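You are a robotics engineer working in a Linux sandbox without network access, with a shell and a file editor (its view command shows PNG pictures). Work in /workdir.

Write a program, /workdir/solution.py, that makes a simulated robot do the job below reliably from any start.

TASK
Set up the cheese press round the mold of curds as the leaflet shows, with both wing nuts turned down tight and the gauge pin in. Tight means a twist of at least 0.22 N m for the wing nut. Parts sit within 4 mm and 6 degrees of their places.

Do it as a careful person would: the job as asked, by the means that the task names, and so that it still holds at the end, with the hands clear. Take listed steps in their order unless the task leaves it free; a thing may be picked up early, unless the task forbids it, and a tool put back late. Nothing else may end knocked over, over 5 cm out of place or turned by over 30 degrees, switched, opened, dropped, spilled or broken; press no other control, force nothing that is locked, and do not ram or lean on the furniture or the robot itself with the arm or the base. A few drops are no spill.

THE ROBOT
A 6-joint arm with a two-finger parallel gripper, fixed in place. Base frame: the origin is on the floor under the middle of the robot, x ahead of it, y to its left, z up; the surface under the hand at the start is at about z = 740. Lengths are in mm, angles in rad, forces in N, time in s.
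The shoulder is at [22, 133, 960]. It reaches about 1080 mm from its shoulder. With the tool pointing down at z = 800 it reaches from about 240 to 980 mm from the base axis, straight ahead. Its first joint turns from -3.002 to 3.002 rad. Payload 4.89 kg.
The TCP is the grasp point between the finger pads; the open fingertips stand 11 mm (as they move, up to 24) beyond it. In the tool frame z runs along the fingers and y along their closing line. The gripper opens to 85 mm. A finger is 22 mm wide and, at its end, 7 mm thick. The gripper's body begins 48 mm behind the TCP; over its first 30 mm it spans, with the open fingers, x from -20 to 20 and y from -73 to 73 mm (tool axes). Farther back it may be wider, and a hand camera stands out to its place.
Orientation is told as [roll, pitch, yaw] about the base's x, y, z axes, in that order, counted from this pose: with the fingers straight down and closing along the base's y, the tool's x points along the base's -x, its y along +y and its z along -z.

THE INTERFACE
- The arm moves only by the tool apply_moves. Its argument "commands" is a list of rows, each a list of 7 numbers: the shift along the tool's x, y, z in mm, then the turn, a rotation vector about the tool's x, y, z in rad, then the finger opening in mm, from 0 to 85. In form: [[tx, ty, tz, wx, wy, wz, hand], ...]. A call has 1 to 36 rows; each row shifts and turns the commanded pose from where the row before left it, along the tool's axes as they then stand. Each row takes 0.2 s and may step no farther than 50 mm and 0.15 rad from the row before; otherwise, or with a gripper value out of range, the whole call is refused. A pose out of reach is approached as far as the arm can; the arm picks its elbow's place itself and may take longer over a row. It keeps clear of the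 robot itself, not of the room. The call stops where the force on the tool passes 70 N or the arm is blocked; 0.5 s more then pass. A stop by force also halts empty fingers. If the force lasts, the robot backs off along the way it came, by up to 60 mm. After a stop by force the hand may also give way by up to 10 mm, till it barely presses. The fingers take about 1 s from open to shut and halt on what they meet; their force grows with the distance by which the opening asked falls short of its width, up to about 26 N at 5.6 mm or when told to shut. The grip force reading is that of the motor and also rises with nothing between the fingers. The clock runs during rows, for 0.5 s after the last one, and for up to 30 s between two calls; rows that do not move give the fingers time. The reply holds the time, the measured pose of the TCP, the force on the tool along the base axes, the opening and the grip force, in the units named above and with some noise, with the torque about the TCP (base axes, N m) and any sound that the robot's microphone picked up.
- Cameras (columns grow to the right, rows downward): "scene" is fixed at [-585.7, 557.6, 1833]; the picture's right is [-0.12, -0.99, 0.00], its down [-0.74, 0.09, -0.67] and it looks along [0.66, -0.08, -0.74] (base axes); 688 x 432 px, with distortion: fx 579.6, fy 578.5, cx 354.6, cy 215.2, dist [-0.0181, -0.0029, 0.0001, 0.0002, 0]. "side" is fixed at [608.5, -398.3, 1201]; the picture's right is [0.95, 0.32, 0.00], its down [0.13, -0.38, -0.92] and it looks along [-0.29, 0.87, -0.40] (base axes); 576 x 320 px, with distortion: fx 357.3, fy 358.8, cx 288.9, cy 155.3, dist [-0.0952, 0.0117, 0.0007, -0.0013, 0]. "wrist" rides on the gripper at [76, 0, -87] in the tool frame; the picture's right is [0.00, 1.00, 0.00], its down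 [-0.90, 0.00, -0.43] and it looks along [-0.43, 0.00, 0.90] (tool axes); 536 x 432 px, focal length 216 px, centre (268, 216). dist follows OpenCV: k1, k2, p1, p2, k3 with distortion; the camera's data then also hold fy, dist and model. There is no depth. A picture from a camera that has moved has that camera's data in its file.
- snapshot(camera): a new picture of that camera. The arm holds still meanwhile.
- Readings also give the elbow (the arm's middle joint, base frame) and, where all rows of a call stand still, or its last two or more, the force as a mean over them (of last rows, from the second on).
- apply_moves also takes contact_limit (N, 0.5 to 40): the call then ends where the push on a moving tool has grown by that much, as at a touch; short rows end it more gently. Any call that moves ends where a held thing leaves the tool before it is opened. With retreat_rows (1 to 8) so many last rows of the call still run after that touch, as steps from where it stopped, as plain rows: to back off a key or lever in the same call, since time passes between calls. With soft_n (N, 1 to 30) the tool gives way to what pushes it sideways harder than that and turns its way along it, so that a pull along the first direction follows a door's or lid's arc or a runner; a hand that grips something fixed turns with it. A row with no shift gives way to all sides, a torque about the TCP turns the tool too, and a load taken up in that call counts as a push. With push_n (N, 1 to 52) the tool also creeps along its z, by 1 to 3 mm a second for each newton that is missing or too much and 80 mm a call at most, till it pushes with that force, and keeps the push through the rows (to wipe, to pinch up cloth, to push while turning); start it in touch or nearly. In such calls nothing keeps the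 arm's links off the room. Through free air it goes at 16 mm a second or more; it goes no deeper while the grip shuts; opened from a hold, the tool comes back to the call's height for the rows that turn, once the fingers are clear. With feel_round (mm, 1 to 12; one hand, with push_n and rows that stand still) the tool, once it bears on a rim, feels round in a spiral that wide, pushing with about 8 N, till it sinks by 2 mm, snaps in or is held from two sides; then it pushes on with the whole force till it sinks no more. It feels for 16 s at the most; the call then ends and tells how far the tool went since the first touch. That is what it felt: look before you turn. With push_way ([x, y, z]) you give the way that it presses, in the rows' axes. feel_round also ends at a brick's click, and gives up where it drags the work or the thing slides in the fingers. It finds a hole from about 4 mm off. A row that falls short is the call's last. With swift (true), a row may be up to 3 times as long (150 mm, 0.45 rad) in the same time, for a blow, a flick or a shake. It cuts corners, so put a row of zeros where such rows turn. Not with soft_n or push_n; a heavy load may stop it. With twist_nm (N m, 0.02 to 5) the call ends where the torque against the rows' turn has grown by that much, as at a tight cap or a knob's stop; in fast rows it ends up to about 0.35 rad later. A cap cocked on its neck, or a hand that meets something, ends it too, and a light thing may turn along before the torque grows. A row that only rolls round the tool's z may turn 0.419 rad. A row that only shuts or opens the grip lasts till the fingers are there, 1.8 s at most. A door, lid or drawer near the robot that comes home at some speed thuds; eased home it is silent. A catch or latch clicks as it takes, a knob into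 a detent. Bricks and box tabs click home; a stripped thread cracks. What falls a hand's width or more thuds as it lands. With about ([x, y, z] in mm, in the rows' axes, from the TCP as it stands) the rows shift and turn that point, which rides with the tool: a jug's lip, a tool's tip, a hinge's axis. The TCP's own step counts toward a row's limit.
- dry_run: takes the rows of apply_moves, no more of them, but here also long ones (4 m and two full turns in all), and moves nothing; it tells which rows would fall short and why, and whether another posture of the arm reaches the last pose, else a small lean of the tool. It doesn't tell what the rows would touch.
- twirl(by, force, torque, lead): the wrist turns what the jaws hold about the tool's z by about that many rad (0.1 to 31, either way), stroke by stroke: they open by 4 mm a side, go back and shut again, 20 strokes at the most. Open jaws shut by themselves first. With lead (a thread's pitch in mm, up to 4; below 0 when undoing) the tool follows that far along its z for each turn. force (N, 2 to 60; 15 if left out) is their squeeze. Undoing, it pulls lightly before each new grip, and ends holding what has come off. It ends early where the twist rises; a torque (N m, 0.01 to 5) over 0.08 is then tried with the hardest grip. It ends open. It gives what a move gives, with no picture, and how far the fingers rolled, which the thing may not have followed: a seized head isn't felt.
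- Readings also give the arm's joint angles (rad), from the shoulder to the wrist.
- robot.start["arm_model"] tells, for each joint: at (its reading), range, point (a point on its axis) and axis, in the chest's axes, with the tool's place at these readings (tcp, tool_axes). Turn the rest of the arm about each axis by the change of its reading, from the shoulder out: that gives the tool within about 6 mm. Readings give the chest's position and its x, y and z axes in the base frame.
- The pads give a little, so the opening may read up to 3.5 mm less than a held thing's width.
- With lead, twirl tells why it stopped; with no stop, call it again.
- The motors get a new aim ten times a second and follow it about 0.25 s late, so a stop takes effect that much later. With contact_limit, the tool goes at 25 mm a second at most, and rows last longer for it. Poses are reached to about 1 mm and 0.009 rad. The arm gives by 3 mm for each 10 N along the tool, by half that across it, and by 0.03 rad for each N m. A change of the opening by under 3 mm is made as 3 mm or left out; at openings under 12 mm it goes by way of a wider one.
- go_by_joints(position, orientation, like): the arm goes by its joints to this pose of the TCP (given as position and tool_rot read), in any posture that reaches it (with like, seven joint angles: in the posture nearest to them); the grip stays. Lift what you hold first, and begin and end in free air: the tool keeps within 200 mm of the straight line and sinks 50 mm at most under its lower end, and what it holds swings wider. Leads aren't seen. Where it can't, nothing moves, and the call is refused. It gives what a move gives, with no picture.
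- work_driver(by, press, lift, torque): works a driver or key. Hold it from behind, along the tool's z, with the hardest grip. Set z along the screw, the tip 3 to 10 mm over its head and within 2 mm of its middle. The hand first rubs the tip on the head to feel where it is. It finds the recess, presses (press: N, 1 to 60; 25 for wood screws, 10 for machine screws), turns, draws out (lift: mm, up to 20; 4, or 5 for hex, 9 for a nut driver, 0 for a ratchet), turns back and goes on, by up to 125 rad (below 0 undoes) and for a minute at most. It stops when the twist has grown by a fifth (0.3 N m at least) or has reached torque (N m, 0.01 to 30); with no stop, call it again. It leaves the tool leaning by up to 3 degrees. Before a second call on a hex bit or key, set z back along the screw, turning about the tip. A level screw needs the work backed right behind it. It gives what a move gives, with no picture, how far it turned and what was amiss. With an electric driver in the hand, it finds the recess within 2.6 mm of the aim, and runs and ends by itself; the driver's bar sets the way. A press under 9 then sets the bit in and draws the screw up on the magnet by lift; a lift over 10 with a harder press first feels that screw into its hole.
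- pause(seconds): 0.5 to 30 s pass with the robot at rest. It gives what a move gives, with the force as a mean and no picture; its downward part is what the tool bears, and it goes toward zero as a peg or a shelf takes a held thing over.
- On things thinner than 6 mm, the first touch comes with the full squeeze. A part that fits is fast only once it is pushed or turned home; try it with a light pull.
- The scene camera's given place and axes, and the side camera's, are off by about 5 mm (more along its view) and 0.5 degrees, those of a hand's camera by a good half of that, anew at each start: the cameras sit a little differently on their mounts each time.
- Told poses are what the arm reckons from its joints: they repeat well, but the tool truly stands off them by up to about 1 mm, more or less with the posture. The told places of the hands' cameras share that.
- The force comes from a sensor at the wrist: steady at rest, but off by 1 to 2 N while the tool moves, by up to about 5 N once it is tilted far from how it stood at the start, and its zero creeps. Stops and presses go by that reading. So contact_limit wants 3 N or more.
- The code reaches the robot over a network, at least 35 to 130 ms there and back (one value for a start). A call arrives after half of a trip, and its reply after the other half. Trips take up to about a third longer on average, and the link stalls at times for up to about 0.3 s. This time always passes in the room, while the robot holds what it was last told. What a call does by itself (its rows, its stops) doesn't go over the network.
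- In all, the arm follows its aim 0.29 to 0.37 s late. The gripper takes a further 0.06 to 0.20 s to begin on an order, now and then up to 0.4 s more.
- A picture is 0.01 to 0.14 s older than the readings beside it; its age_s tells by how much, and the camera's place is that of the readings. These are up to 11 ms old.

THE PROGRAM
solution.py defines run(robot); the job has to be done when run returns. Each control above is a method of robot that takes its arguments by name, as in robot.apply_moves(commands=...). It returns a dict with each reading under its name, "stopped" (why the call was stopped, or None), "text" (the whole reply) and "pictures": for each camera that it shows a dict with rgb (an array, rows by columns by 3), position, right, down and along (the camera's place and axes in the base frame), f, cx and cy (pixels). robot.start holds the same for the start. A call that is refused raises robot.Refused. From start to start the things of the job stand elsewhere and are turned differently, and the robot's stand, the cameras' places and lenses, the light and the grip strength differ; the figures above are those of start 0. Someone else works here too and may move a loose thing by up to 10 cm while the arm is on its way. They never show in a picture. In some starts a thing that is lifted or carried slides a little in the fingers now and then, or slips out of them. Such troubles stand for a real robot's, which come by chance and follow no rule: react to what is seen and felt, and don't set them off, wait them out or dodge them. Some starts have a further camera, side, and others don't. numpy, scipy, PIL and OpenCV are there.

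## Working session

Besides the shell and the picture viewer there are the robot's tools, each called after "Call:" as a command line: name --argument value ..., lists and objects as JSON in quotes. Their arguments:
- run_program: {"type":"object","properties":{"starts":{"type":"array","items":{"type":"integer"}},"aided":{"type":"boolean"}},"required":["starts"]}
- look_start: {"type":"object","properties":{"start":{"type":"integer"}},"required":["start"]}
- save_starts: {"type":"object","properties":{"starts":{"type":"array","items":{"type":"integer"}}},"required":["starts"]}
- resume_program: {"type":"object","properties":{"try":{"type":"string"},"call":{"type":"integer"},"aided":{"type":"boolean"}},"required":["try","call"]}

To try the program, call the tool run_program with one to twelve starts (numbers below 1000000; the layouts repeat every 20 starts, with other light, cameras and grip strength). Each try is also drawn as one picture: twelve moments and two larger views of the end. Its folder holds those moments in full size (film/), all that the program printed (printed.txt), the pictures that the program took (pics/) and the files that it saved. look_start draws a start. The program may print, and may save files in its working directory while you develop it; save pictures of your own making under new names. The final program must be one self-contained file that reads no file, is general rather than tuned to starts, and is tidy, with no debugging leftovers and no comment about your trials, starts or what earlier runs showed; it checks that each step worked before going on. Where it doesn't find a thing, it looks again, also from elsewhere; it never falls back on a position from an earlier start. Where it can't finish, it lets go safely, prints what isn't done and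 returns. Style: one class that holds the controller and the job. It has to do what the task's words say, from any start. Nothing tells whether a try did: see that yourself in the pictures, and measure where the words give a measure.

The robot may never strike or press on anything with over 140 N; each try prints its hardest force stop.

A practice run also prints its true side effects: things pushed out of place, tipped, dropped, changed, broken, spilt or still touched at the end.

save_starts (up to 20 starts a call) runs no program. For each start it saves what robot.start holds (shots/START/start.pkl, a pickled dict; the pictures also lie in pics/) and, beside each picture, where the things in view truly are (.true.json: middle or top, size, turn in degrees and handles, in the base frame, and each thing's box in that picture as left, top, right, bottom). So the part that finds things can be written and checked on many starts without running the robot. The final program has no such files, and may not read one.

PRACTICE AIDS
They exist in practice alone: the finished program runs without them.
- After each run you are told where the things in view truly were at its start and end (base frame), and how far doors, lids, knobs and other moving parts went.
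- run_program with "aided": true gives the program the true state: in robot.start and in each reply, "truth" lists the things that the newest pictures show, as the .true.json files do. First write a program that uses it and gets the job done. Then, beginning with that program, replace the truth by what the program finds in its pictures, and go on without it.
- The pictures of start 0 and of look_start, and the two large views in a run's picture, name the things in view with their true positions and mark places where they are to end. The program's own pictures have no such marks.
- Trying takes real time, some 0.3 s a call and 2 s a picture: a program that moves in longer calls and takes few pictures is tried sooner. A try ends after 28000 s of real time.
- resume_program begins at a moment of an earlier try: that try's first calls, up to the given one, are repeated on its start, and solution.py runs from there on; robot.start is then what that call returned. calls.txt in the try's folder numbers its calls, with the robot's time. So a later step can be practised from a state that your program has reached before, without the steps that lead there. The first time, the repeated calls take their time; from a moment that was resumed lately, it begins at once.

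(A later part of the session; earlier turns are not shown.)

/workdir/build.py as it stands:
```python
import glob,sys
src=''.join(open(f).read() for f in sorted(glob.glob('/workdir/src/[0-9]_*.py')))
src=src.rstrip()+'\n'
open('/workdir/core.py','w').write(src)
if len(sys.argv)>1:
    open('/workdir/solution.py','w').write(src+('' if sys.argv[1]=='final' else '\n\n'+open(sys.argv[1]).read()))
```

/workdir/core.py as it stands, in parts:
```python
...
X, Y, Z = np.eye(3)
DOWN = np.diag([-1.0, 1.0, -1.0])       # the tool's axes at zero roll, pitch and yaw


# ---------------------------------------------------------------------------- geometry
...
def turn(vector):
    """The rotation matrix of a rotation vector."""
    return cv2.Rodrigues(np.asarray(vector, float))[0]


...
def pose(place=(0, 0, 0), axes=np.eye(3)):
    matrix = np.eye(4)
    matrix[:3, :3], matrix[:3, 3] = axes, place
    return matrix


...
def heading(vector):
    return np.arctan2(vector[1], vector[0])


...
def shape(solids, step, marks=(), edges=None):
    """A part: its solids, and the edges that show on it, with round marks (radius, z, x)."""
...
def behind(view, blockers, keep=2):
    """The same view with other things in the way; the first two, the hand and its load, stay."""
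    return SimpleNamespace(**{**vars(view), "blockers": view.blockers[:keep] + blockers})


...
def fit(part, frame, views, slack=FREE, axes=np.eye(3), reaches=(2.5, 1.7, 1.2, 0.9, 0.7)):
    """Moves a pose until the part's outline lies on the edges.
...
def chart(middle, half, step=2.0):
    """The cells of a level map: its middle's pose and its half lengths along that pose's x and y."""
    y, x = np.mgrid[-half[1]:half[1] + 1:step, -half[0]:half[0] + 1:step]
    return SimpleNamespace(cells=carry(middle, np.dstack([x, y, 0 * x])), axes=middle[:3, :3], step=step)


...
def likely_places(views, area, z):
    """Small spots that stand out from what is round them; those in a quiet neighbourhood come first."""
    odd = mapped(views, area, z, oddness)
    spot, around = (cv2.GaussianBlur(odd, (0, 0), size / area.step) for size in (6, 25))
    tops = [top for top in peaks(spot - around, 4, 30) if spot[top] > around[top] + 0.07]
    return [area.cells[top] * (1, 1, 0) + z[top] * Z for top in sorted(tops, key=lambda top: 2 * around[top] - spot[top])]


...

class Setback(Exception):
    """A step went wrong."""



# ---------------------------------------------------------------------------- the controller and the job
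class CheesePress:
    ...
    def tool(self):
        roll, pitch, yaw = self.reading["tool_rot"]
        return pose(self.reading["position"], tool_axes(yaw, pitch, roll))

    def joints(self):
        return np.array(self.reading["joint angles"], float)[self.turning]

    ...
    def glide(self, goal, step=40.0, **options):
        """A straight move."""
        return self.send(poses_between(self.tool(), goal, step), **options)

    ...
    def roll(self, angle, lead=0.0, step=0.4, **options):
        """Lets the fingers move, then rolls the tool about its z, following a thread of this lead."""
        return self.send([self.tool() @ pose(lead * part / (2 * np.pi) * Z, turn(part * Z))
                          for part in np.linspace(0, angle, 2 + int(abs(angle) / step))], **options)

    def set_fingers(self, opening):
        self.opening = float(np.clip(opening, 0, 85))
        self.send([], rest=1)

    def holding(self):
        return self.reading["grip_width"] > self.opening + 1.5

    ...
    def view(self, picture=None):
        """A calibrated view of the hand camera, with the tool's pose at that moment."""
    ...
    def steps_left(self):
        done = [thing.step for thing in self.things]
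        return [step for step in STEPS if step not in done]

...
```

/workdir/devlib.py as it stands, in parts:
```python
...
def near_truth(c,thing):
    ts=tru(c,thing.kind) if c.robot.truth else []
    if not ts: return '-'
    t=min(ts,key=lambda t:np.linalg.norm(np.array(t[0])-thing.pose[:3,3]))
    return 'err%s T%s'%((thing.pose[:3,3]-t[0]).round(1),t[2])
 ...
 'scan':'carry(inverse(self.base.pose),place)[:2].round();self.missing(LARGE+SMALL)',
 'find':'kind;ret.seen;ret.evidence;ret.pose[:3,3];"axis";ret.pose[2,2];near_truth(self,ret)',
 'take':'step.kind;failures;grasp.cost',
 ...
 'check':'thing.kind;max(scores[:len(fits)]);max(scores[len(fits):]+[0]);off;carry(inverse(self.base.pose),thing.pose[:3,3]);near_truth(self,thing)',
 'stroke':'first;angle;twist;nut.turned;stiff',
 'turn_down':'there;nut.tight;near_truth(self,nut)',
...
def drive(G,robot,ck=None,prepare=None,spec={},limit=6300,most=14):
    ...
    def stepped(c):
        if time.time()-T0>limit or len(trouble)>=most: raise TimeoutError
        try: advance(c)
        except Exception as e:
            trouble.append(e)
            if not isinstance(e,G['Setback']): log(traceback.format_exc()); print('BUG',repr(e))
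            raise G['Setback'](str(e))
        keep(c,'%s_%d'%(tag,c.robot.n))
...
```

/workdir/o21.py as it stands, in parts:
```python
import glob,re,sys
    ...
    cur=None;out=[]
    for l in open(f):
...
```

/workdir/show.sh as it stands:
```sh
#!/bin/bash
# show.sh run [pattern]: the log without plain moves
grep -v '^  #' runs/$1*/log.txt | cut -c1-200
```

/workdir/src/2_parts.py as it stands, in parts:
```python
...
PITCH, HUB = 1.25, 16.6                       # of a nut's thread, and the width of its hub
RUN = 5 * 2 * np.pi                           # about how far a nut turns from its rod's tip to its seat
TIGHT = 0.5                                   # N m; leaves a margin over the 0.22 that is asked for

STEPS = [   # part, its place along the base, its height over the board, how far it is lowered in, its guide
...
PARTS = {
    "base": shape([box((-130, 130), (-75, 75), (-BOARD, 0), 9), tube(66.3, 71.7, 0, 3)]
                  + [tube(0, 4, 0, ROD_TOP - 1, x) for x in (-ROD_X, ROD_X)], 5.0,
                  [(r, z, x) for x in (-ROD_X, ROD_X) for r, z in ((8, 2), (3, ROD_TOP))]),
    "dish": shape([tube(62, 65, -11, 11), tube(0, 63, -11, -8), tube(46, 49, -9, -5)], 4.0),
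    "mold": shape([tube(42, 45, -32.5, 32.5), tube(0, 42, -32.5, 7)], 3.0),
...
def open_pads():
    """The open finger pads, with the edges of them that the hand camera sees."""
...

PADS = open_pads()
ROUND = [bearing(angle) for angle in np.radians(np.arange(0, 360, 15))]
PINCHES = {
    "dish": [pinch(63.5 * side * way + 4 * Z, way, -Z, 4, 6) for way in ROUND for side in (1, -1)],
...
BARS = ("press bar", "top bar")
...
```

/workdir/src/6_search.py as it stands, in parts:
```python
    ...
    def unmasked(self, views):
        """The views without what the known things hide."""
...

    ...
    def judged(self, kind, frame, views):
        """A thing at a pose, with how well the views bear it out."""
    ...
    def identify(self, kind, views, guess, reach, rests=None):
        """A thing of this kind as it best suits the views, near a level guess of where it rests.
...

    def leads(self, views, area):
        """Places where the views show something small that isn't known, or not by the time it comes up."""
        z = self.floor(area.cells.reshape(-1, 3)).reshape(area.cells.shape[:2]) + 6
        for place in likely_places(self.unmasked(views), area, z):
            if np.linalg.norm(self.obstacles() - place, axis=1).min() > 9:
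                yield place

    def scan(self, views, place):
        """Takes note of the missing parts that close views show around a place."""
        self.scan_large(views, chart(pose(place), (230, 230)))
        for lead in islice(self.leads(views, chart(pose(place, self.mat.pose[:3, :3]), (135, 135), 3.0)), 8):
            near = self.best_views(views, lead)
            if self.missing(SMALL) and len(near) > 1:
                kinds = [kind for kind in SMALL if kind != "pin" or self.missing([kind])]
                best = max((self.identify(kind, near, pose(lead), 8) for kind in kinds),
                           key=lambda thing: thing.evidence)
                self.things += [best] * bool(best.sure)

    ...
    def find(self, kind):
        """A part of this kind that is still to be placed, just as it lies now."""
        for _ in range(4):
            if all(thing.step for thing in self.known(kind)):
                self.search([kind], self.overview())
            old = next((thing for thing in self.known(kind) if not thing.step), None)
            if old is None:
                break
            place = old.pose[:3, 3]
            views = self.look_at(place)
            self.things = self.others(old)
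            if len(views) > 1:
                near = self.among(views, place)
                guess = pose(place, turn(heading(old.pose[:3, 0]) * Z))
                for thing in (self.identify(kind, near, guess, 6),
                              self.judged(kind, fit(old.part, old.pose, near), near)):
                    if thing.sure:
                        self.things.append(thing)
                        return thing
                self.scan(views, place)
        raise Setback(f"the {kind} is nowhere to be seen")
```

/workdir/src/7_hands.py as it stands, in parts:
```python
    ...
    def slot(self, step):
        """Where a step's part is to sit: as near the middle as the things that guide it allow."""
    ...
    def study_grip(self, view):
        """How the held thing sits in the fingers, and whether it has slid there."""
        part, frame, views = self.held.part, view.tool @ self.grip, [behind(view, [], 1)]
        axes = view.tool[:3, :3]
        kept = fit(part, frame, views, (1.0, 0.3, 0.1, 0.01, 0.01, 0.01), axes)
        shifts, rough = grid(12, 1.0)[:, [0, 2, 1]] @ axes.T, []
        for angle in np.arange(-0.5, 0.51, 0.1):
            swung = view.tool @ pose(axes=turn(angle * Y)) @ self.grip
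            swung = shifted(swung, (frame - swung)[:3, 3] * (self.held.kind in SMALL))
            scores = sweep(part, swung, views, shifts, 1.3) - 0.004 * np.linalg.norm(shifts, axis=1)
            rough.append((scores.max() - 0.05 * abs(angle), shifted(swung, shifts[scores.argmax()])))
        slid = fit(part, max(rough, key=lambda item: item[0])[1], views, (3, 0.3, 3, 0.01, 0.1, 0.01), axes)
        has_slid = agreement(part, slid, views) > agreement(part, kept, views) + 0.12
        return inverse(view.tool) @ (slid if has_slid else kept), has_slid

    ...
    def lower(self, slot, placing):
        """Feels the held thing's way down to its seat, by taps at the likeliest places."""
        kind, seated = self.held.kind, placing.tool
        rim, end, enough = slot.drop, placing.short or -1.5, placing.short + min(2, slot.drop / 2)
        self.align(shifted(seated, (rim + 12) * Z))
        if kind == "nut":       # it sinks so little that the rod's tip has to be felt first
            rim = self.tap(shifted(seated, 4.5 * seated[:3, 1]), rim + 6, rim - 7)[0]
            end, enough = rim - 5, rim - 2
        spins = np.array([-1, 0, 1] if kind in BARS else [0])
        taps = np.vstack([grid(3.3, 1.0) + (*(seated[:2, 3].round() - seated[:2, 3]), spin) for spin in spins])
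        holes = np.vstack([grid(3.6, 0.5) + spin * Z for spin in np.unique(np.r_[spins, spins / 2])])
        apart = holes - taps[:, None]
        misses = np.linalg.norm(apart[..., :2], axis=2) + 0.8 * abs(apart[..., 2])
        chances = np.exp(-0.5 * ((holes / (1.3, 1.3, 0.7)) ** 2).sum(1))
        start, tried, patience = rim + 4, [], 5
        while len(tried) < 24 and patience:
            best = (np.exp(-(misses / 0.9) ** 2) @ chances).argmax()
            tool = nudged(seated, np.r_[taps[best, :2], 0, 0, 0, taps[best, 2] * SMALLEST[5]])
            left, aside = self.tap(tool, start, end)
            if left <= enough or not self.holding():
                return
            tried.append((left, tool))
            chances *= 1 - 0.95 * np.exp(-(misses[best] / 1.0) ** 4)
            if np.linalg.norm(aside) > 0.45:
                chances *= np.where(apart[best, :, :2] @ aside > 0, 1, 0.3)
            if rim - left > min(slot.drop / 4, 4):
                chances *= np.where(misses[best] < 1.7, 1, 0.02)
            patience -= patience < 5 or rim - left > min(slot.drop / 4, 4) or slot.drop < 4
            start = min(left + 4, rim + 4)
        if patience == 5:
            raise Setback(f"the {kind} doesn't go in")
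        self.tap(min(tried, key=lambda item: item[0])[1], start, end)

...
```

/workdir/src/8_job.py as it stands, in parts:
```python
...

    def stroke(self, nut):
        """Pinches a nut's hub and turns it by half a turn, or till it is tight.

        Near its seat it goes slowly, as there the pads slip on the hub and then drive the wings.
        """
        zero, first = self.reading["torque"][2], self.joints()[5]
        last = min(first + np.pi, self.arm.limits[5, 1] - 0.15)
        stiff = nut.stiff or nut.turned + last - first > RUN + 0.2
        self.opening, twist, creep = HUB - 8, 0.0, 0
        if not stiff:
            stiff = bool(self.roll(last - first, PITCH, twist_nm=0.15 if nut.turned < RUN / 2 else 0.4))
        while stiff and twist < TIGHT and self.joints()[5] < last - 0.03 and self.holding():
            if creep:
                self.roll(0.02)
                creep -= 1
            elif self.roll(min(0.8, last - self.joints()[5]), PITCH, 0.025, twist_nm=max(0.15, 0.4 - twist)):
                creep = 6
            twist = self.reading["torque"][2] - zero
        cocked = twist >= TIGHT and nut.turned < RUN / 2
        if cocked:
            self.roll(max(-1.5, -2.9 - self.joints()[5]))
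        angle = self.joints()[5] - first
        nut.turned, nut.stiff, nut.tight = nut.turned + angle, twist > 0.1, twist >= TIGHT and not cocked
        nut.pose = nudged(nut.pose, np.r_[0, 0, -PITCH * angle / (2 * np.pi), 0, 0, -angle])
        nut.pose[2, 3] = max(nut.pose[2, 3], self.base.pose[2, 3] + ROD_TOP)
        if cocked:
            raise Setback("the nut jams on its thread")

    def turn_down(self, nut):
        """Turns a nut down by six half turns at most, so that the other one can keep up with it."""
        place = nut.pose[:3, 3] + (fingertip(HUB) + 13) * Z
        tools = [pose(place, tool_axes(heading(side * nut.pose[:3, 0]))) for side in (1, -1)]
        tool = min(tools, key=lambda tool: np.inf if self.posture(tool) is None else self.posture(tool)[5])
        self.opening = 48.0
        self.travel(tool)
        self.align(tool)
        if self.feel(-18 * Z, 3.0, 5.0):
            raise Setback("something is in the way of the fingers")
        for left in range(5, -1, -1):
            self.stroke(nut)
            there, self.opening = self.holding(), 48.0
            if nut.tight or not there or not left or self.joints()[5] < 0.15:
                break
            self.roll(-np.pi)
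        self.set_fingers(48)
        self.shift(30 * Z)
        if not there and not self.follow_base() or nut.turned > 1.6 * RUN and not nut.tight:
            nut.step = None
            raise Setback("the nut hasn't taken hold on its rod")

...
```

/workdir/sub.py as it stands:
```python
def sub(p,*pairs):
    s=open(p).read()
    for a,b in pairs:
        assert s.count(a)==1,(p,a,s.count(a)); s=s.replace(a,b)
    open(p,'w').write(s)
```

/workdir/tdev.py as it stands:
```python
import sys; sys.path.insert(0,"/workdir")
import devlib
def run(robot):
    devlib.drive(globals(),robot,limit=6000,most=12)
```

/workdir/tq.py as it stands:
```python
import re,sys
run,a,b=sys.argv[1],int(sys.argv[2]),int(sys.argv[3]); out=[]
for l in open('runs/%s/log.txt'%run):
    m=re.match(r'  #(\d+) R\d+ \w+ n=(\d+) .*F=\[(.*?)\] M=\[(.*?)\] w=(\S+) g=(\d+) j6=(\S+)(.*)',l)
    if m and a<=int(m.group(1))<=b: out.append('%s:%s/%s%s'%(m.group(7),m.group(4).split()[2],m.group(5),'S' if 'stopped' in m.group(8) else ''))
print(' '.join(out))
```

```bash
cd /workdir; cat > p1.py <<'E'
from sub import sub
sub('src/2_parts.py',
('''TIGHT = 0.5                                   # N m; leaves a margin over the 0.22 that is asked for
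''','''TIGHT, PEAK = 0.8, 1.3                        # N m; the collar's friction takes up much of the twist
STIFFNESS = 11.0                              # N m per rad, of the hand against a seated nut
SHOULDER = 31.0                               # how far under a rod's tip its thread ends
'''),
('''PADS = open_pads()
''','''PADS = open_pads()
PLAIN_SPRING = shape(PARTS["spring"].solids, 1.5)     # without the coils, which from close by suggest a slant
'''))
sub('src/6_search.py',
('''    def leads(self, views, area):''','''    def leads(self, views, area, *hints):'''),
('''        for place in likely_places(self.unmasked(views), area, z):''','''        for place in (*hints, *likely_places(self.unmasked(views), area, z)):'''),
('''        for lead in islice(self.leads(views, chart(pose(place, self.mat.pose[:3, :3]), (135, 135), 3.0)), 8):''',
'''        for lead in islice(self.leads(views, chart(pose(place, self.mat.pose[:3, :3]), (135, 135), 3.0), place), 9):'''),
('''                guess = pose(place, turn(heading(old.pose[:3, 0]) * Z))
                for thing in (self.identify(kind, near, guess, 6),
                              self.judged(kind, fit(old.part, old.pose, near), near)):
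                    if thing.sure:
                        self.things.append(thing)
                        return thing
''','''                lying = self.identify(kind, near, pose(place, turn(heading(old.pose[:3, 0]) * Z)), 6)
                as_was = self.judged(kind, fit(old.part, old.pose, near), near)
                thing = max((lying, as_was), key=lambda one: (one.sure, one.evidence * (1 if one is lying else 0.7)))
                if thing.sure:
                    self.things.append(thing)
                    return thing
'''))
sub('src/7_hands.py',
('''        part, frame, views = self.held.part, view.tool @ self.grip, [behind(view, [], 1)]
        axes = view.tool[:3, :3]
''','''        part = PLAIN_SPRING if self.held.kind == "spring" else self.held.part
        frame, views, axes = view.tool @ self.grip, [behind(view, [], 1)], view.tool[:3, :3]
'''),
('''scores.max() - 0.05 * abs(angle)''','''scores.max() - 0.15 * abs(angle)'''),
('''        rim, end, enough = slot.drop, placing.short or -1.5, placing.short + min(2, slot.drop / 2)
''','''        rim, end = slot.drop, placing.short or -1.5
        enough = max(placing.short + min(2, rim / 2), rim - SHOULDER - 4)       # from there it slides home by itself
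'''),
('''        misses = np.linalg.norm(apart[..., :2], axis=2) + 0.8 * abs(apart[..., 2])
''','''        misses = (np.linalg.norm(apart[..., :2], axis=2) + 0.8 * abs(apart[..., 2])) / (1.7 if kind == "spring" else 1)
'''),
('''            if np.linalg.norm(aside) > 0.45:
                chances *= np.where(apart[best, :, :2] @ aside > 0, 1, 0.3)
''','''            if np.linalg.norm(aside) > 0.45:
                chances *= np.where(apart[best, :, :2] @ aside > 0, 1, 0.7 if kind in BARS else 0.3)
'''),
('''            start = min(left + 4, rim + 4)
''','''            start = rim + 4 if kind == "spring" else min(left + 4, rim + 4)
'''))
s=open('src/8_job.py').read()
a=s.index('    def stroke(self, nut):'); b=s.index('        angle = self.joints()[5] - first')
s=s[:a]+'''    def stroke(self, nut):
        """Pinches a nut's hub and turns it by half a turn, or till it is tight.

        The pads slip on the hub before they drive the wings, which gives warning of the seat.
        From there it goes in steps so small that the twist can't pass its peak.
        """
        zero, first = self.reading["torque"][2], self.joints()[5]
        last, started = min(first + np.pi, self.arm.limits[5, 1] - 0.15), nut.turned > RUN / 2
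        self.opening, twist, enough = HUB - 8, 0.0, TIGHT if started else 0.3
        if nut.turned + last - first < RUN + 0.2:
            self.roll(last - first, PITCH, twist_nm=0.4 if started else 0.15)
        else:
            self.roll(0.0 if nut.stiff else last - first, PITCH, 0.1, twist_nm=0.12)
        while self.holding():
            twist = self.reading["torque"][2] - zero
            if twist >= enough or self.joints()[5] > last - 0.05:
                break
            self.glide(self.tool() @ pose(axes=turn(min(0.12, (PEAK - twist) / STIFFNESS) * Z)))
        cocked = twist >= enough and not started
        if cocked:
            self.roll(max(-1.5, -2.9 - self.joints()[5]))
'''+s[b:]
open('src/8_job.py','w').write(s)
sub('src/8_job.py',
('''twist > 0.1, twist >= TIGHT and not cocked''','''twist > 0.1, started and twist >= TIGHT'''),
('''        """Turns a nut down by six half turns at most, so that the other one can keep up with it."""''',
 '''        """Turns a nut a few times to start it, and later by a single turn, so that the other one keeps up."""'''),
('''        for left in range(5, -1, -1):''','''        for left in reversed(range(2 if nut.turned > RUN / 2 else 6)):'''))
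E
python3 p1.py && python3 build.py && sed -n 1,50p src/8_job.py
```

```text
    # ------------------------------------------------------------------------ tightening

    def stroke(self, nut):
        """Pinches a nut's hub and turns it by half a turn, or till it is tight.

        The pads slip on the hub before they drive the wings, which gives warning of the seat.
        From there it goes in steps so small that the twist can't pass its peak.
        """
        zero, first = self.reading["torque"][2], self.joints()[5]
        last, started = min(first + np.pi, self.arm.limits[5, 1] - 0.15), nut.turned > RUN / 2
        self.opening, twist, enough = HUB - 8, 0.0, TIGHT if started else 0.3
        if nut.turned + last - first < RUN + 0.2:
            self.roll(last - first, PITCH, twist_nm=0.4 if started else 0.15)
        else:
            self.roll(0.0 if nut.stiff else last - first, PITCH, 0.1, twist_nm=0.12)
        while self.holding():
            twist = self.reading["torque"][2] - zero
            if twist >= enough or self.joints()[5] > last - 0.05:
                break
            self.glide(self.tool() @ pose(axes=turn(min(0.12, (PEAK - twist) / STIFFNESS) * Z)))
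        cocked = twist >= enough and not started
        if cocked:
            self.roll(max(-1.5, -2.9 - self.joints()[5]))
        angle = self.joints()[5] - first
        nut.turned, nut.stiff, nut.tight = nut.turned + angle, twist > 0.1, started and twist >= TIGHT
        nut.pose = nudged(nut.pose, np.r_[0, 0, -PITCH * angle / (2 * np.pi), 0, 0, -angle])
        nut.pose[2, 3] = max(nut.pose[2, 3], self.base.pose[2, 3] + ROD_TOP)
        if cocked:
            raise Setback("the nut jams on its thread")

    def turn_down(self, nut):
        """Turns a nut a few times to start it, and later by a single turn, so that the other one keeps up."""
        place = nut.pose[:3, 3] + (fingertip(HUB) + 13) * Z
        tools = [pose(place, tool_axes(heading(side * nut.pose[:3, 0]))) for side in (1, -1)]
        tool = min(tools, key=lambda tool: np.inf if self.posture(tool) is None else self.posture(tool)[5])
        self.opening = 48.0
        self.travel(tool)
        self.align(tool)
        if self.feel(-18 * Z, 3.0, 5.0):
            raise Setback("something is in the way of the fingers")
        for left in reversed(range(2 if nut.turned > RUN / 2 else 6)):
            self.stroke(nut)
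            there, self.opening = self.holding(), 48.0
            if nut.tight or not there or not left or self.joints()[5] < 0.15:
                break
            self.roll(-np.pi)
        self.set_fingers(48)
        self.shift(30 * Z)
        if not there and not self.follow_base() or nut.turned > 1.6 * RUN and not nut.tight:
            nut.step = None
```

```bash
cd /workdir; cat > p2.py <<'E'
from sub import sub
sub('src/8_job.py',
('''        else:
            self.roll(0.0 if nut.stiff else last - first, PITCH, 0.1, twist_nm=0.12)
''','''        elif nut.stiff:
            self.set_fingers(HUB - 8)
        else:
            self.roll(last - first, PITCH, 0.1, twist_nm=0.12)
'''),
('''nut.turned > 1.6 * RUN''','''nut.turned > 1.8 * RUN'''))
sub('src/4_arm.py',
('''

class Setback(Exception):
    """A step went wrong."""
''',''))
sub('src/1_geometry.py',
('''DOWN = np.diag([-1.0, 1.0, -1.0])       # the tool's axes at zero roll, pitch and yaw
''','''DOWN = np.diag([-1.0, 1.0, -1.0])       # the tool's axes at zero roll, pitch and yaw
Setback = RuntimeError                  # raised where a step has gone wrong and may be tried anew
'''))
sub('devlib.py',
('''len(trouble)>=most: raise''','''len(trouble)>=most or sum('nowhere' in str(e) for e in trouble)>=3: raise'''),
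(''' 'stroke':'first;angle;twist;nut.turned;stiff',''',''' 'stroke':'first;angle;twist;nut.turned;nut.stiff',
 'lower':'kind;len(tried);left',
 'work':'self.steps_left()',
 'give_up':'reason','''+'\n'),
('''"axis";ret.pose[2,2];near_truth(self,ret)''','''"axis";ret.pose[2,2];near_truth(self,ret);ret is lying'''))
E
python3 p2.py; sed -i 's/limit=6000,most=12/limit=9500,most=9/' tdev.py; python3 build.py tdev.py; python3 -m pyflakes core.py 2>/dev/null; grep -n -B4 -A6 "the controller and the job" core.py; cat mock.py | head -40
```

```text
758-            for t in np.arange(1, count + 1) / count]
759-
760-
761-
762:# ---------------------------------------------------------------------------- the controller and the job
763-
764-class CheesePress:
765-    """Drives the robot through the leaflet's steps."""
766-
767-    def __init__(self, robot):
768-        self.robot, self.reading = robot, robot.start
"""kinematic stand-in for the robot, for turning the nuts"""
from core import *
import devlib,pickle
class Mock:
    class Refused(Exception): pass
    def __init__(s,c): s.c=c; s.T=c.tool(); s.j=c.joints(); s.w=85; s.t=0; s.turn={}; s.lag=0; s.n=0
    def apply_moves(s,commands,twist_nm=None,contact_limit=None):
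        assert 1<=len(commands)<=36; stop=None; s.n+=1; M=M0=getattr(s,'M',0)
        for r in commands:
            r=np.array(r); only=not r[:5].any()
            assert np.linalg.norm(r[:3])<=50 and np.linalg.norm(r[3:6])<=(0.419 if not r[3:5].any() else 0.15),r
            if abs(max(r[6],16.6)-s.w)>1 and not r[:6].any(): s.t+=0.5
            s.w=max(r[6],16.6); s.T=s.T@pose(r[:3],turn(r[3:6])); s.j=arm_joints(s.c.arm,s.T,s.j); s.t+=.2
            assert abs(s.j[5])<3.054
            if s.w<17:
                k=round(s.T[0,3]/50); s.turn[k]=s.turn.get(k,0)+r[5]; a=s.turn[k]-10*np.pi
                M=0.03 if a<-7 else 0.2 if a<0.54 else 0.2+11*(a-0.54)
                if twist_nm and M-M0>twist_nm: stop='twist'; s.turn[k]-=0.04; M=0.1; break
            else: M=0
        s.t+=.65; s.M=M
        R=s.T[:3,:3]@DOWN.T; y,p,r=Rotation.from_matrix(R).as_euler('ZYX'); J=np.zeros(7); J[s.c.turning]=s.j
        return {'position':s.T[:3,3].copy(),'tool_rot':[r,p,y],'joint angles':J,'torque':[0,0,M],'ft_force':[0,0,0],'grip_width':s.w,'stopped':stop}
d=pickle.load(open('ck/021_637.pkl','rb'))[0]; c=CheesePress.__new__(CheesePress); vars(c).update(d); c.robot=Mock(c)
for n in c.known('nut'): n.turned=0; n.stiff=n.tight=False
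while any(not n.tight for n in c.known('nut')):
    c.advance(); print([round(n.turned,2) for n in c.known('nut')],round(c.robot.t),c.robot.n,c.robot.M)
```

```bash
cd /workdir; python3 - <<'E'
s=open('src/4_arm.py').read().rstrip('\n')+'\n'
open('src/4_arm.py','w').write(s)
print(repr(open('src/5_control.py').read()[:30]))
E
python3 build.py tdev.py;  grep -n -B4 "the controller and the job" core.py | head; python3 mock.py
```

```text
'\n# ---------------------------'
756-    count = int(np.ceil(max(np.linalg.norm(shift) / step, np.hypot(np.linalg.norm(lean), twist) / 0.14, 1)))
757-    return [pose(start[:3, 3] + t * shift, turn(t * lean) @ start[:3, :3] @ turn(t * twist * Z))
758-            for t in np.arange(1, count + 1) / count]
759-
760:# ---------------------------------------------------------------------------- the controller and the job
[np.float64(18.85), 0] 41 16 0
[np.float64(18.85), np.float64(18.85)] 84 32 0
[np.float64(25.13), np.float64(18.85)] 106 40 0
[np.float64(25.13), np.float64(25.13)] 125 48 0
[np.float64(31.41), np.float64(25.13)] 147 56 0
[np.float64(31.41), np.float64(31.41)] 166 64 0
[np.float64(32.01), np.float64(31.41)] 186 76 0
[np.float64(32.01), np.float64(32.01)] 200 88 0
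```

```bash
cd /workdir; echo >> src/4_arm.py; python3 build.py tdev.py
```

```text
(no output)
```

Call:
run_program --starts '[48,58,47,34]' --aided true

```text
start 48: the program ran to its end; ended at 1193 s after 662 calls; force stops 0; side effects: none; picture: runs/030_start48/film.png
truly, at the start (base frame, mm): cheese press base middle [467.0, 707.0, 853.0], turned -45.0 degrees; whey dish middle [336.0, 902.0, 763.0], turned -45.0 degrees; curd mold middle [194.0, 944.0, 784.0], turned -45.0 degrees; follower disc middle [223.0, 795.0, 766.0], turned -45.0 degrees; pusher block middle [78.0, 805.0, 768.0], turned -148.0 degrees; press bar middle [328.0, 636.0, 760.0], turned -61.0 degrees; top bar middle [728.0, 593.0, 758.0], turned 142.0 degrees; spring seat middle [709.0, 520.0, 756.0], turned 103.0 degrees; press spring middle [530.0, 431.0, 768.0], turned -178.0 degrees; brass collar middle [734.0, 423.0, 756.0], turned -150.0 degrees; spring seat middle [627.0, 271.0, 752.0], turned -3.0 degrees; press spring middle [559.0, 304.0, 749.0], turned -44.0 degrees; brass collar middle [764.0, 479.0, 756.0], turned -162.0 degrees; gauge pin middle [636.0, 346.0, 792.0], turned -45.0 degrees; wing nut middle [496.0, 488.0, 760.0], turned 71.0 degrees; wing nut middle [711.0, 362.0, 760.0], turned -135.0 degrees
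truly, at the end (base frame, mm): cheese press base middle [466.0, 706.0, 853.0], turned -45.0 degrees; whey dish middle [467.0, 706.0, 790.0], turned -66.0 degrees; curd mold middle [466.0, 705.0, 815.0], turned -34.0 degrees; follower disc middle [465.0, 704.0, 837.0], turned -38.0 degrees; pusher block middle [465.0, 705.0, 850.0], turned -162.0 degrees; press bar middle [466.0, 705.0, 877.0], turned -45.0 degrees; top bar middle [466.0, 707.0, 931.0], turned 135.0 degrees; spring seat middle [533.0, 639.0, 889.0], turned 125.0 degrees; press spring middle [533.0, 638.0, 909.0], turned -129.0 degrees; brass collar middle [398.0, 773.0, 941.0], turned -51.0 degrees; spring seat middle [398.0, 773.0, 889.0], turned 120.0 degrees; press spring middle [399.0, 773.0, 909.0], turned -15.0 degrees; brass collar middle [534.0, 638.0, 941.0], turned -106.0 degrees; gauge pin middle [467.0, 706.0, 925.0], turned -13.0 degrees; wing nut middle [533.0, 639.0, 955.0], turned 121.0 degrees; wing nut middle [399.0, 773.0, 955.0], turned 37.0 degrees
real 5206 s, cpu 98 s, setbacks ['the spring is no longer where it was', 'stopped in row 1: the held thing left the tool; the commande']

start 58: the program ran to its end; ended at 1710 s after 941 calls; force stops 0; side effects: none; picture: runs/030_start58/film.png
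truly, at the start (base frame, mm): cheese press base middle [361.0, 601.0, 853.0], turned -45.0 degrees; whey dish middle [230.0, 796.0, 763.0], turned -45.0 degrees; curd mold middle [88.0, 838.0, 784.0], turned -45.0 degrees; follower disc middle [117.0, 689.0, 766.0], turned -45.0 degrees; pusher block middle [-32.0, 783.0, 771.0], turned -25.0 degrees; press bar middle [254.0, 495.0, 760.0], turned -45.0 degrees; top bar middle [626.0, 456.0, 758.0], turned -45.0 degrees; spring seat middle [474.0, 337.0, 756.0], turned 152.0 degrees; press spring middle [566.0, 410.0, 768.0], turned -69.0 degrees; brass collar middle [519.0, 158.0, 751.0], turned 0.0 degrees; spring seat middle [381.0, 297.0, 752.0], turned 10.0 degrees; press spring middle [638.0, 287.0, 768.0], turned 18.0 degrees; brass collar middle [511.0, 268.0, 756.0], turned 40.0 degrees; gauge pin middle [530.0, 241.0, 792.0], turned -45.0 degrees; wing nut middle [439.0, 255.0, 760.0], turned 9.0 degrees; wing nut middle [557.0, 190.0, 750.0], turned -65.0 degrees
truly, at the end (base frame, mm): cheese press base middle [361.0, 601.0, 853.0], turned -45.0 degrees; whey dish middle [361.0, 601.0, 790.0], turned -49.0 degrees; curd mold middle [361.0, 602.0, 815.0], turned -55.0 degrees; follower disc middle [361.0, 602.0, 837.0], turned -46.0 degrees; pusher block middle [360.0, 601.0, 851.0], turned -25.0 degrees; press bar middle [361.0, 601.0, 878.0], turned -45.0 degrees; top bar middle [360.0, 602.0, 932.0], turned -45.0 degrees; spring seat middle [428.0, 534.0, 890.0], turned 166.0 degrees; press spring middle [427.0, 533.0, 910.0], turned -51.0 degrees; brass collar middle [585.0, 320.0, 763.0], turned 119.0 degrees; spring seat middle [294.0, 668.0, 890.0], turned 179.0 degrees; press spring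 middle [293.0, 668.0, 910.0], turned 105.0 degrees; brass collar middle [428.0, 534.0, 942.0], turned 132.0 degrees; gauge pin middle [530.0, 241.0, 792.0], turned -45.0 degrees; wing nut middle [441.0, 255.0, 760.0], turned 9.0 degrees; wing nut middle [558.0, 190.0, 750.0], turned -65.0 degrees
CUT OFF at collar
real 6703 s, cpu 203 s, setbacks ["the collar can't be brought to its place", 'something is in the way of the fingers', 'no grip on the collar would do', 'no grip on the collar would do', 'no grip on the collar would do', 'no grip on the collar would do', 'no grip on the collar would do', 'no grip on the collar would do', 'no grip on the collar would do']

start 47: the program ran to its end; ended at 2051 s after 961 calls; force stops 0; side effects: none; picture: runs/030_start47/film.png
truly, at the start (base frame, mm): cheese press base middle [467.0, 495.0, 853.0], turned -45.0 degrees; whey dish middle [336.0, 689.0, 763.0], turned -45.0 degrees; curd mold middle [194.0, 732.0, 784.0], turned -45.0 degrees; follower disc middle [198.0, 571.0, 766.0], turned -72.0 degrees; pusher block middle [88.0, 656.0, 771.0], turned -33.0 degrees; press bar middle [361.0, 389.0, 760.0], turned -45.0 degrees; top bar middle [732.0, 350.0, 758.0], turned -45.0 degrees; spring seat middle [653.0, 360.0, 756.0], turned -77.0 degrees; press spring middle [678.0, 122.0, 768.0], turned -108.0 degrees; brass collar middle [833.0, 241.0, 744.0], turned 38.0 degrees; spring seat middle [659.0, 36.0, 744.0], turned -53.0 degrees; press spring middle [735.0, 214.0, 768.0], turned -176.0 degrees; brass collar middle [694.0, 294.0, 756.0], turned 143.0 degrees; gauge pin middle [636.0, 134.0, 792.0], turned -45.0 degrees; wing nut middle [516.0, 158.0, 750.0], turned 47.0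 degrees; wing nut middle [730.0, 147.0, 749.0], turned 72.0 degrees
truly, at the end (base frame, mm): cheese press base middle [466.0, 495.0, 853.0], turned -45.0 degrees; whey dish middle [467.0, 496.0, 790.0], turned -114.0 degrees; curd mold middle [466.0, 495.0, 815.0], turned -98.0 degrees; follower disc middle [466.0, 495.0, 837.0], turned -109.0 degrees; pusher block middle [465.0, 495.0, 850.0], turned -67.0 degrees; press bar middle [467.0, 495.0, 877.0], turned -45.0 degrees; top bar middle [467.0, 496.0, 931.0], turned -45.0 degrees; spring seat middle [533.0, 428.0, 889.0], turned -76.0 degrees; press spring middle [533.0, 427.0, 909.0], turned -67.0 degrees; brass collar middle [400.0, 562.0, 941.0], turned 105.0 degrees; spring seat middle [400.0, 563.0, 889.0], turned 17.0 degrees; press spring middle [398.0, 562.0, 909.0], turned -97.0 degrees; brass collar middle [534.0, 429.0, 941.0], turned 168.0 degrees; gauge pin middle [467.0, 497.0, 925.0], turned 31.0 degrees; wing nut middle [534.0, 428.0, 955.0], turned 113.0 degrees; wing nut middle [399.0, 562.0, 955.0], turned 119.0 degrees
real 7751 s, cpu 371 s, setbacks ['the nut is nowhere to be seen']

start 34: the program ran to its end; ended at 733 s after 404 calls; force stops 0; side effects: none; picture: runs/030_start34/film.png
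truly, at the start (base frame, mm): cheese press base middle [502.0, 530.0, 853.0], turned -45.0 degrees; whey dish middle [371.0, 725.0, 763.0], turned -45.0 degrees; curd mold middle [230.0, 767.0, 784.0], turned -45.0 degrees; follower disc middle [207.0, 527.0, 763.0], turned 91.0 degrees; pusher block middle [145.0, 633.0, 771.0], turned -91.0 degrees; press bar middle [395.0, 388.0, 760.0], turned 163.0 degrees; top bar middle [749.0, 381.0, 758.0], turned -48.0 degrees; spring seat middle [659.0, 378.0, 756.0], turned -127.0 degrees; press spring middle [674.0, 309.0, 768.0], turned -55.0 degrees; brass collar middle [806.0, 213.0, 744.0], turned 130.0 degrees; spring seat middle [553.0, 132.0, 744.0], turned -19.0 degrees; press spring middle [661.0, 128.0, 768.0], turned -67.0 degrees; brass collar middle [544.0, 287.0, 756.0], turned 132.0 degrees; gauge pin middle [672.0, 170.0, 792.0], turned -45.0 degrees; wing nut middle [597.0, 204.0, 760.0], turned -26.0 degrees; wing nut middle [849.0, 261.0, 749.0], turned 18.0 degrees
truly, at the end (base frame, mm): cheese press base middle [502.0, 530.0, 853.0], turned -45.0 degrees; whey dish middle [503.0, 530.0, 790.0], turned -30.0 degrees; curd mold middle [503.0, 531.0, 815.0], turned -95.0 degrees; follower disc middle [502.0, 532.0, 837.0], turned 57.0 degrees; pusher block middle [502.0, 532.0, 851.0], turned -124.0 degrees; press bar middle [502.0, 530.0, 878.0], turned 135.0 degrees; top bar middle [749.0, 381.0, 758.0], turned -48.0 degrees; spring seat middle [569.0, 464.0, 890.0], turned -125.0 degrees; press spring middle [643.0, 422.0, 768.0], turned -164.0 degrees; brass collar middle [806.0, 213.0, 744.0], turned 130.0 degrees; spring seat middle [435.0, 597.0, 890.0], turned 16.0 degrees; press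 spring middle [569.0, 462.0, 910.0], turned -47.0 degrees; brass collar middle [544.0, 287.0, 756.0], turned 132.0 degrees; gauge pin middle [672.0, 170.0, 792.0], turned -45.0 degrees; wing nut middle [598.0, 204.0, 761.0], turned -26.0 degrees; wing nut middle [849.0, 261.0, 749.0], turned 18.0 degrees
CUT OFF at spring
real 2378 s, cpu 120 s, setbacks ['the dish is no longer where it was', "the pusher doesn't come along", 'stopped in row 11: the held thing left the tool; the command', 'no free way for the arm', 'no free way for the arm', 'no free way for the arm', 'no free way for the arm', 'no free way for the arm', 'no free way for the arm']
```

```bash
cd /workdir; ./show.sh 030_start34 | grep -v 'shows_press\|reach\|study_slot' | cut -c1-170 | sed -n '/advance seat/,$p' | tail -32; grep '^  #' runs/030_start34/log.txt | tail -14 | sed 's/apply //' | cut -c1-150
```

```text
#362 pick FAILED[no free way for the arm] spring z [-0.64  0.3  -0.71] seen ? w 17 85.20 grip ?
#362 take FAILED[no free way for the arm] spring 0 2.53
#362 advance FAILED[no free way for the arm] spring 653.30 2184.18 93.45
#364 recover ?
#370 find spring 0.57 39.49 [570.15 461.98 785.05] axis 0.98 err[-72.8  40.   17.1] T180 True
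#370 pick FAILED[no free way for the arm] spring z [-0.    0.63 -0.77] seen ? w 17 85.20 grip ?
#370 take FAILED[no free way for the arm] spring 1 2.07
#370 advance FAILED[no free way for the arm] spring 666.90 2217.38 98.08
#372 recover ?
#378 find spring 0.44 35.76 [569.07 461.49 794.62] axis 1.00 err[-73.9  39.5  26.6] T180 True
#378 push_clear spring False [-0.26 -0.97  0.  ]
#378 pick FAILED[no free way for the arm] spring z [-0.27  0.65 -0.71] seen ? w 17 85.20 grip ?
#378 take FAILED[no free way for the arm] spring 2 1.72
#378 advance FAILED[no free way for the arm] spring 680.60 2254.39 103.68
#380 recover ?
#386 find spring 0.50 46.23 [567.57 463.99 791.83] axis 0.97 err[-75.4  42.   23.8] T180 True
#386 pick FAILED[no free way for the arm] spring z [-0.61  0.44 -0.66] seen ? w 17 85.20 grip ?
#386 take FAILED[no free way for the arm] spring 3 2.32
#386 advance FAILED[no free way for the arm] spring 695.60 2291.35 108.73
#388 recover ?
#394 find spring 0.46 38.31 [569.64 461.69 794.62] axis 1.00 err[-73.4  39.7  26.6] T180 True
#394 pick FAILED[no free way for the arm] spring z [-0.51  0.49 -0.71] seen ? w 17 85.20 grip ?
#394 take FAILED[no free way for the arm] spring 4 1.76
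#394 advance FAILED[no free way for the arm] spring 709.80 2327.41 114.51
#396 recover ?
#402 find spring 0.44 34.22 [565.66 464.11 793.2 ] axis 0.98 err[-77.3  42.1  25.2] T180 True
#402 push_clear spring False [-0.87  0.5   0.  ]
#402 pick FAILED[no free way for the arm] spring z [-0.04  0.71 -0.71] seen ? w 17 85.20 grip ?
#402 take FAILED[no free way for the arm] spring 5 2.61
#402 advance FAILED[no free way for the arm] spring 724.80 2363.41 119.62
#404 recover ?
#404 work FAILED[] (namespace(kind='spring', x=-95.0, height=132, drop=60, guide='rod') namespace(kind='top bar', x=0, height=154, drop=28, guide='rod') namespace(kind='c
  #391 R2316 n=6  t=708 p=[ 610.6  415.3 1042.5] r=[-0.2  0.1 45. ] F=[ 0.  -0.1  0.2] M=[0.02 0.02 0.01] w=85.2 g=0 j6=-0.33  
  #392 R2318 snap wrist
  #393 R2321 n=5  t=710 p=[ 517.2  506.1 1041.5] r=[ 0.   0.1 45.5] F=[ 0.3 -0.4  0.4] M=[0.07 0.05 0.02] w=85.2 g=0 j6=-0.16  
  #394 R2322 snap wrist
  #395 R2340 n=1  t=716 p=[ 517.4  505.9 1041.5] r=[ 0.   0.1 45.5] F=[ 0.1 -0.6  0.5] M=[0.11 0.03 0.01] w=85.2 g=0 j6=-0.16  
  #396 R2344 n=6 {'contact_limit': 10.0} t=718 p=[ 517.4  506.1 1071.5] r=[ 0.   0.1 45.5] F=[ 0.  -0.9  0.6] M=[0.13 0.   0.  ] w=85.2 g=0 j6=-0.16  
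  #397 R2347 n=6  t=720 p=[619.8 511.1 900. ] r=[ 0.  0. 45.] F=[ 0.  -0.1  0.7] M=[ 0.02 -0.01  0.01] w=85.2 g=0 j6=-0.22  
  #398 R2348 snap wrist
  #399 R2352 n=10  t=723 p=[611.3 411.9 984.4] r=[ 0.  0. 45.] F=[ 0.1 -0.5  0.4] M=[0.06 0.02 0.  ] w=85.2 g=0 j6=-0.34  
  #400 R2353 snap wrist
  #401 R2357 n=5  t=725 p=[520.3 504.6 984.5] r=[ 0.  0. 45.] F=[ 0.1 -0.3  0.6] M=[0.04 0.02 0.01] w=85.2 g=0 j6=-0.15  
  #402 R2359 snap wrist
  #403 R2374 n=1  t=731 p=[520.3 504.2 984.8] r=[ 0.  0. 45.] F=[ 0.3 -0.1  0.4] M=[0.02 0.05 0.01] w=85.2 g=0 j6=-0.15  
  #404 R2378 n=6 {'contact_limit': 10.0} t=732 p=[ 520.2  504.1 1014.7] r=[ 0.  0. 45.] F=[ 0.2 -0.4  0.4] M=[0.06 0.04 0.  ] w=85.2 g=0 j6=-0.15  
```

```bash
cd /workdir; ./show.sh 030_start58 | grep -v 'shows_press\|study_slot' | cut -c1-170 | sed -n '/advance top bar/,$p' | head -64
```

```text
#340 advance top bar 599.10 1964.34 69.35
#346 find collar 0.81 81.38 [510.83 268.05 756.51] axis 1.00 err[-0.2  0.   0.5] T0 True
#354 reach 1.56 0.60 True [-0.05  0.59 -1.59]
#356 pick collar z [-0. -0. -1.] seen 0.61 w 21.60 21.90 grip [-4.52  0.   19.69]
#356 take collar 0 0.50
#356 aim FAILED[the collar can't be brought to its place] collar ? ?
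#356 advance FAILED[the collar can't be brought to its place] collar 626.50 2073.64 70.96
#362 lay_aside collar [499.06 350.55 752.51] True
#362 recover ?
#368 find collar 0.61 43.32 [518.44 157.62 751.16] axis -0.00 err[-0.6 -0.4  0.2] T90 True
#373 reach FAILED[something is in the way of the fingers] 1.68 1.64 True [-0.09  0.6   6.25]
#373 pick FAILED[something is in the way of the fingers] collar z [-0. -0. -1.] seen 0.62 w 8 15.30 grip ?
#373 take FAILED[something is in the way of the fingers] collar 0 1.29
#373 advance FAILED[something is in the way of the fingers] collar 659.60 2192.01 74.51
#375 recover ?
#381 find collar 0.85 87.96 [499.84 351.1  756.51] axis 1.00 err[-0.2  0.1  0.5] T0 True
#388 reach 1.56 0.60 True [-0.09  0.44 -1.41]
#390 pick collar z [-0.  0. -1.] seen 0.56 w 21.60 21.90 grip [ 0.29 -0.   19.87]
#390 take collar 0 0.01
#392 study_grip collar False 0.65 0.65 [-0.54 -0.07  0.  ] [-0.03 -0.02 -0.78] [-0.06  2.19  0.  ]
#392 aim collar 1.50 [ 0.01  0.   -1.  ]
#397 tap [428. 534.] 20 1.50 (2.31 [0.01 0.01])
#397 lower collar 0 2.31
#403 check collar 0.65 0.57 [-0.57  0.1   0.33] [ 94.73   0.28 164.  ] err[-0.4  0.4  0.5] T0
#403 advance collar 703.90 2324.78 76.80
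#409 find collar 0.62 42.28 [518.5  157.77 751.03] axis 0.00 err[-0.5 -0.2  0. ] T90 True
#414 reach 5.13 4.26 False [-0.36 -0.38 -0.33]
#416 pick collar z [ 0.02  0.   -1.  ] seen 0.51 w 21.60 21.30 grip [-0.34 -0.   18.38]
#421 lay_aside collar [583.89 322.22 752.51] False
#427 find collar 0.67 51.75 [581.24 322.52 762.92] axis 0.00 err[ 0.2 -0.5 -0.1] T90 True
#432 reach 4.58 4.37 False [ 0.06 -0.48 -0.02]
#434 pick collar z [-0.  0. -1.] seen 0.65 w 8 8.10 grip [ 0.24  0.   18.77]
#439 lay_aside collar [583.89 322.22 752.51] False
#445 find collar 0.62 45.88 [582.62 322.48 762.89] axis -0.00 err[-0.4 -0.5 -0.1] T90 True
#450 reach 4.35 4.14 False [ 0.05  0.25 -0.08]
#452 pick collar z [-0.01  0.02 -1.  ] seen 0.63 w 8 8.10 grip [-0.26  0.   18.81]
#457 lay_aside collar [583.89 322.22 752.51] False
#463 find collar 0.64 48.87 [583.03 324.22 763.13] axis 0.00 err[0.  0.2 0.1] T90 True
#469 reach 3.32 3.12 False [-1.04 -0.1  -0.53]
#471 pick collar z [ 0.07 -0.12 -0.99] seen 0.53 w 8 8.10 grip [-1.08  0.   18.62]
#476 lay_aside collar [583.89 322.22 752.51] False
#476 take FAILED[no grip on the collar would do] collar 0 0.22
#476 advance FAILED[no grip on the collar would do] collar 846.40 2966.85 91.17
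#478 recover ?
#484 find collar 0.63 48.03 [584.51 320.08 762.96] axis 0.00 err[-0.5  0.1 -0. ] T90 True
#490 reach 4.59 4.38 False [-0.17 -0.2   0.34]
#492 pick collar z [ 0.   -0.01 -1.  ] seen 0.58 w 8 8.10 grip [ 0.13  0.   19.33]
#497 lay_aside collar [583.89 322.22 752.51] False
#503 find collar 0.63 46.50 [582.95 323.79 763.3 ] axis 0.00 err[-0.  -0.2  0.3] T90 True
#509 reach 3.23 3.03 False [-0.18 -0.09 -0.03]
#511 pick collar z [ 0.08 -0.15 -0.99] seen 0.54 w 8 8.10 grip [ 0.02 -0.   18.87]
#516 lay_aside collar [583.89 322.22 752.51] False
#522 find collar 0.63 47.73 [580.92 326.42 762.91] axis 0.00 err[-0.1 -0.6 -0.1] T90 True
#528 reach 3.64 3.44 False [-0.1   0.32 -0.33]
#530 pick collar z [-0.04  0.08 -1.  ] seen 0.55 w 8 8.10 grip [-0.39  0.   18.63]
#535 lay_aside collar [583.89 322.22 752.51] False
#541 find collar 0.58 40.48 [581.4  324.97 763.43] axis 0.00 err[-0.6 -0.   0.4] T90 True
#546 reach 4.56 4.35 False [ 0.27  0.4  -0.09]
#548 pick collar z [-0.03  0.05 -1.  ] seen 0.40 w 8 8.10 grip [ 0.22 -0.   18.98]
#553 lay_aside collar [583.89 322.22 752.51] False
#553 take FAILED[no grip on the collar would do] collar 0 0.13
#553 advance FAILED[no grip on the collar would do] collar 988.40 3592.72 110.37
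#555 recover ?
#561 find collar 0.62 44.86 [584.49 320.97 762.67] axis 0.00 err[-0.5 -0.  -0.3] T90 True
```

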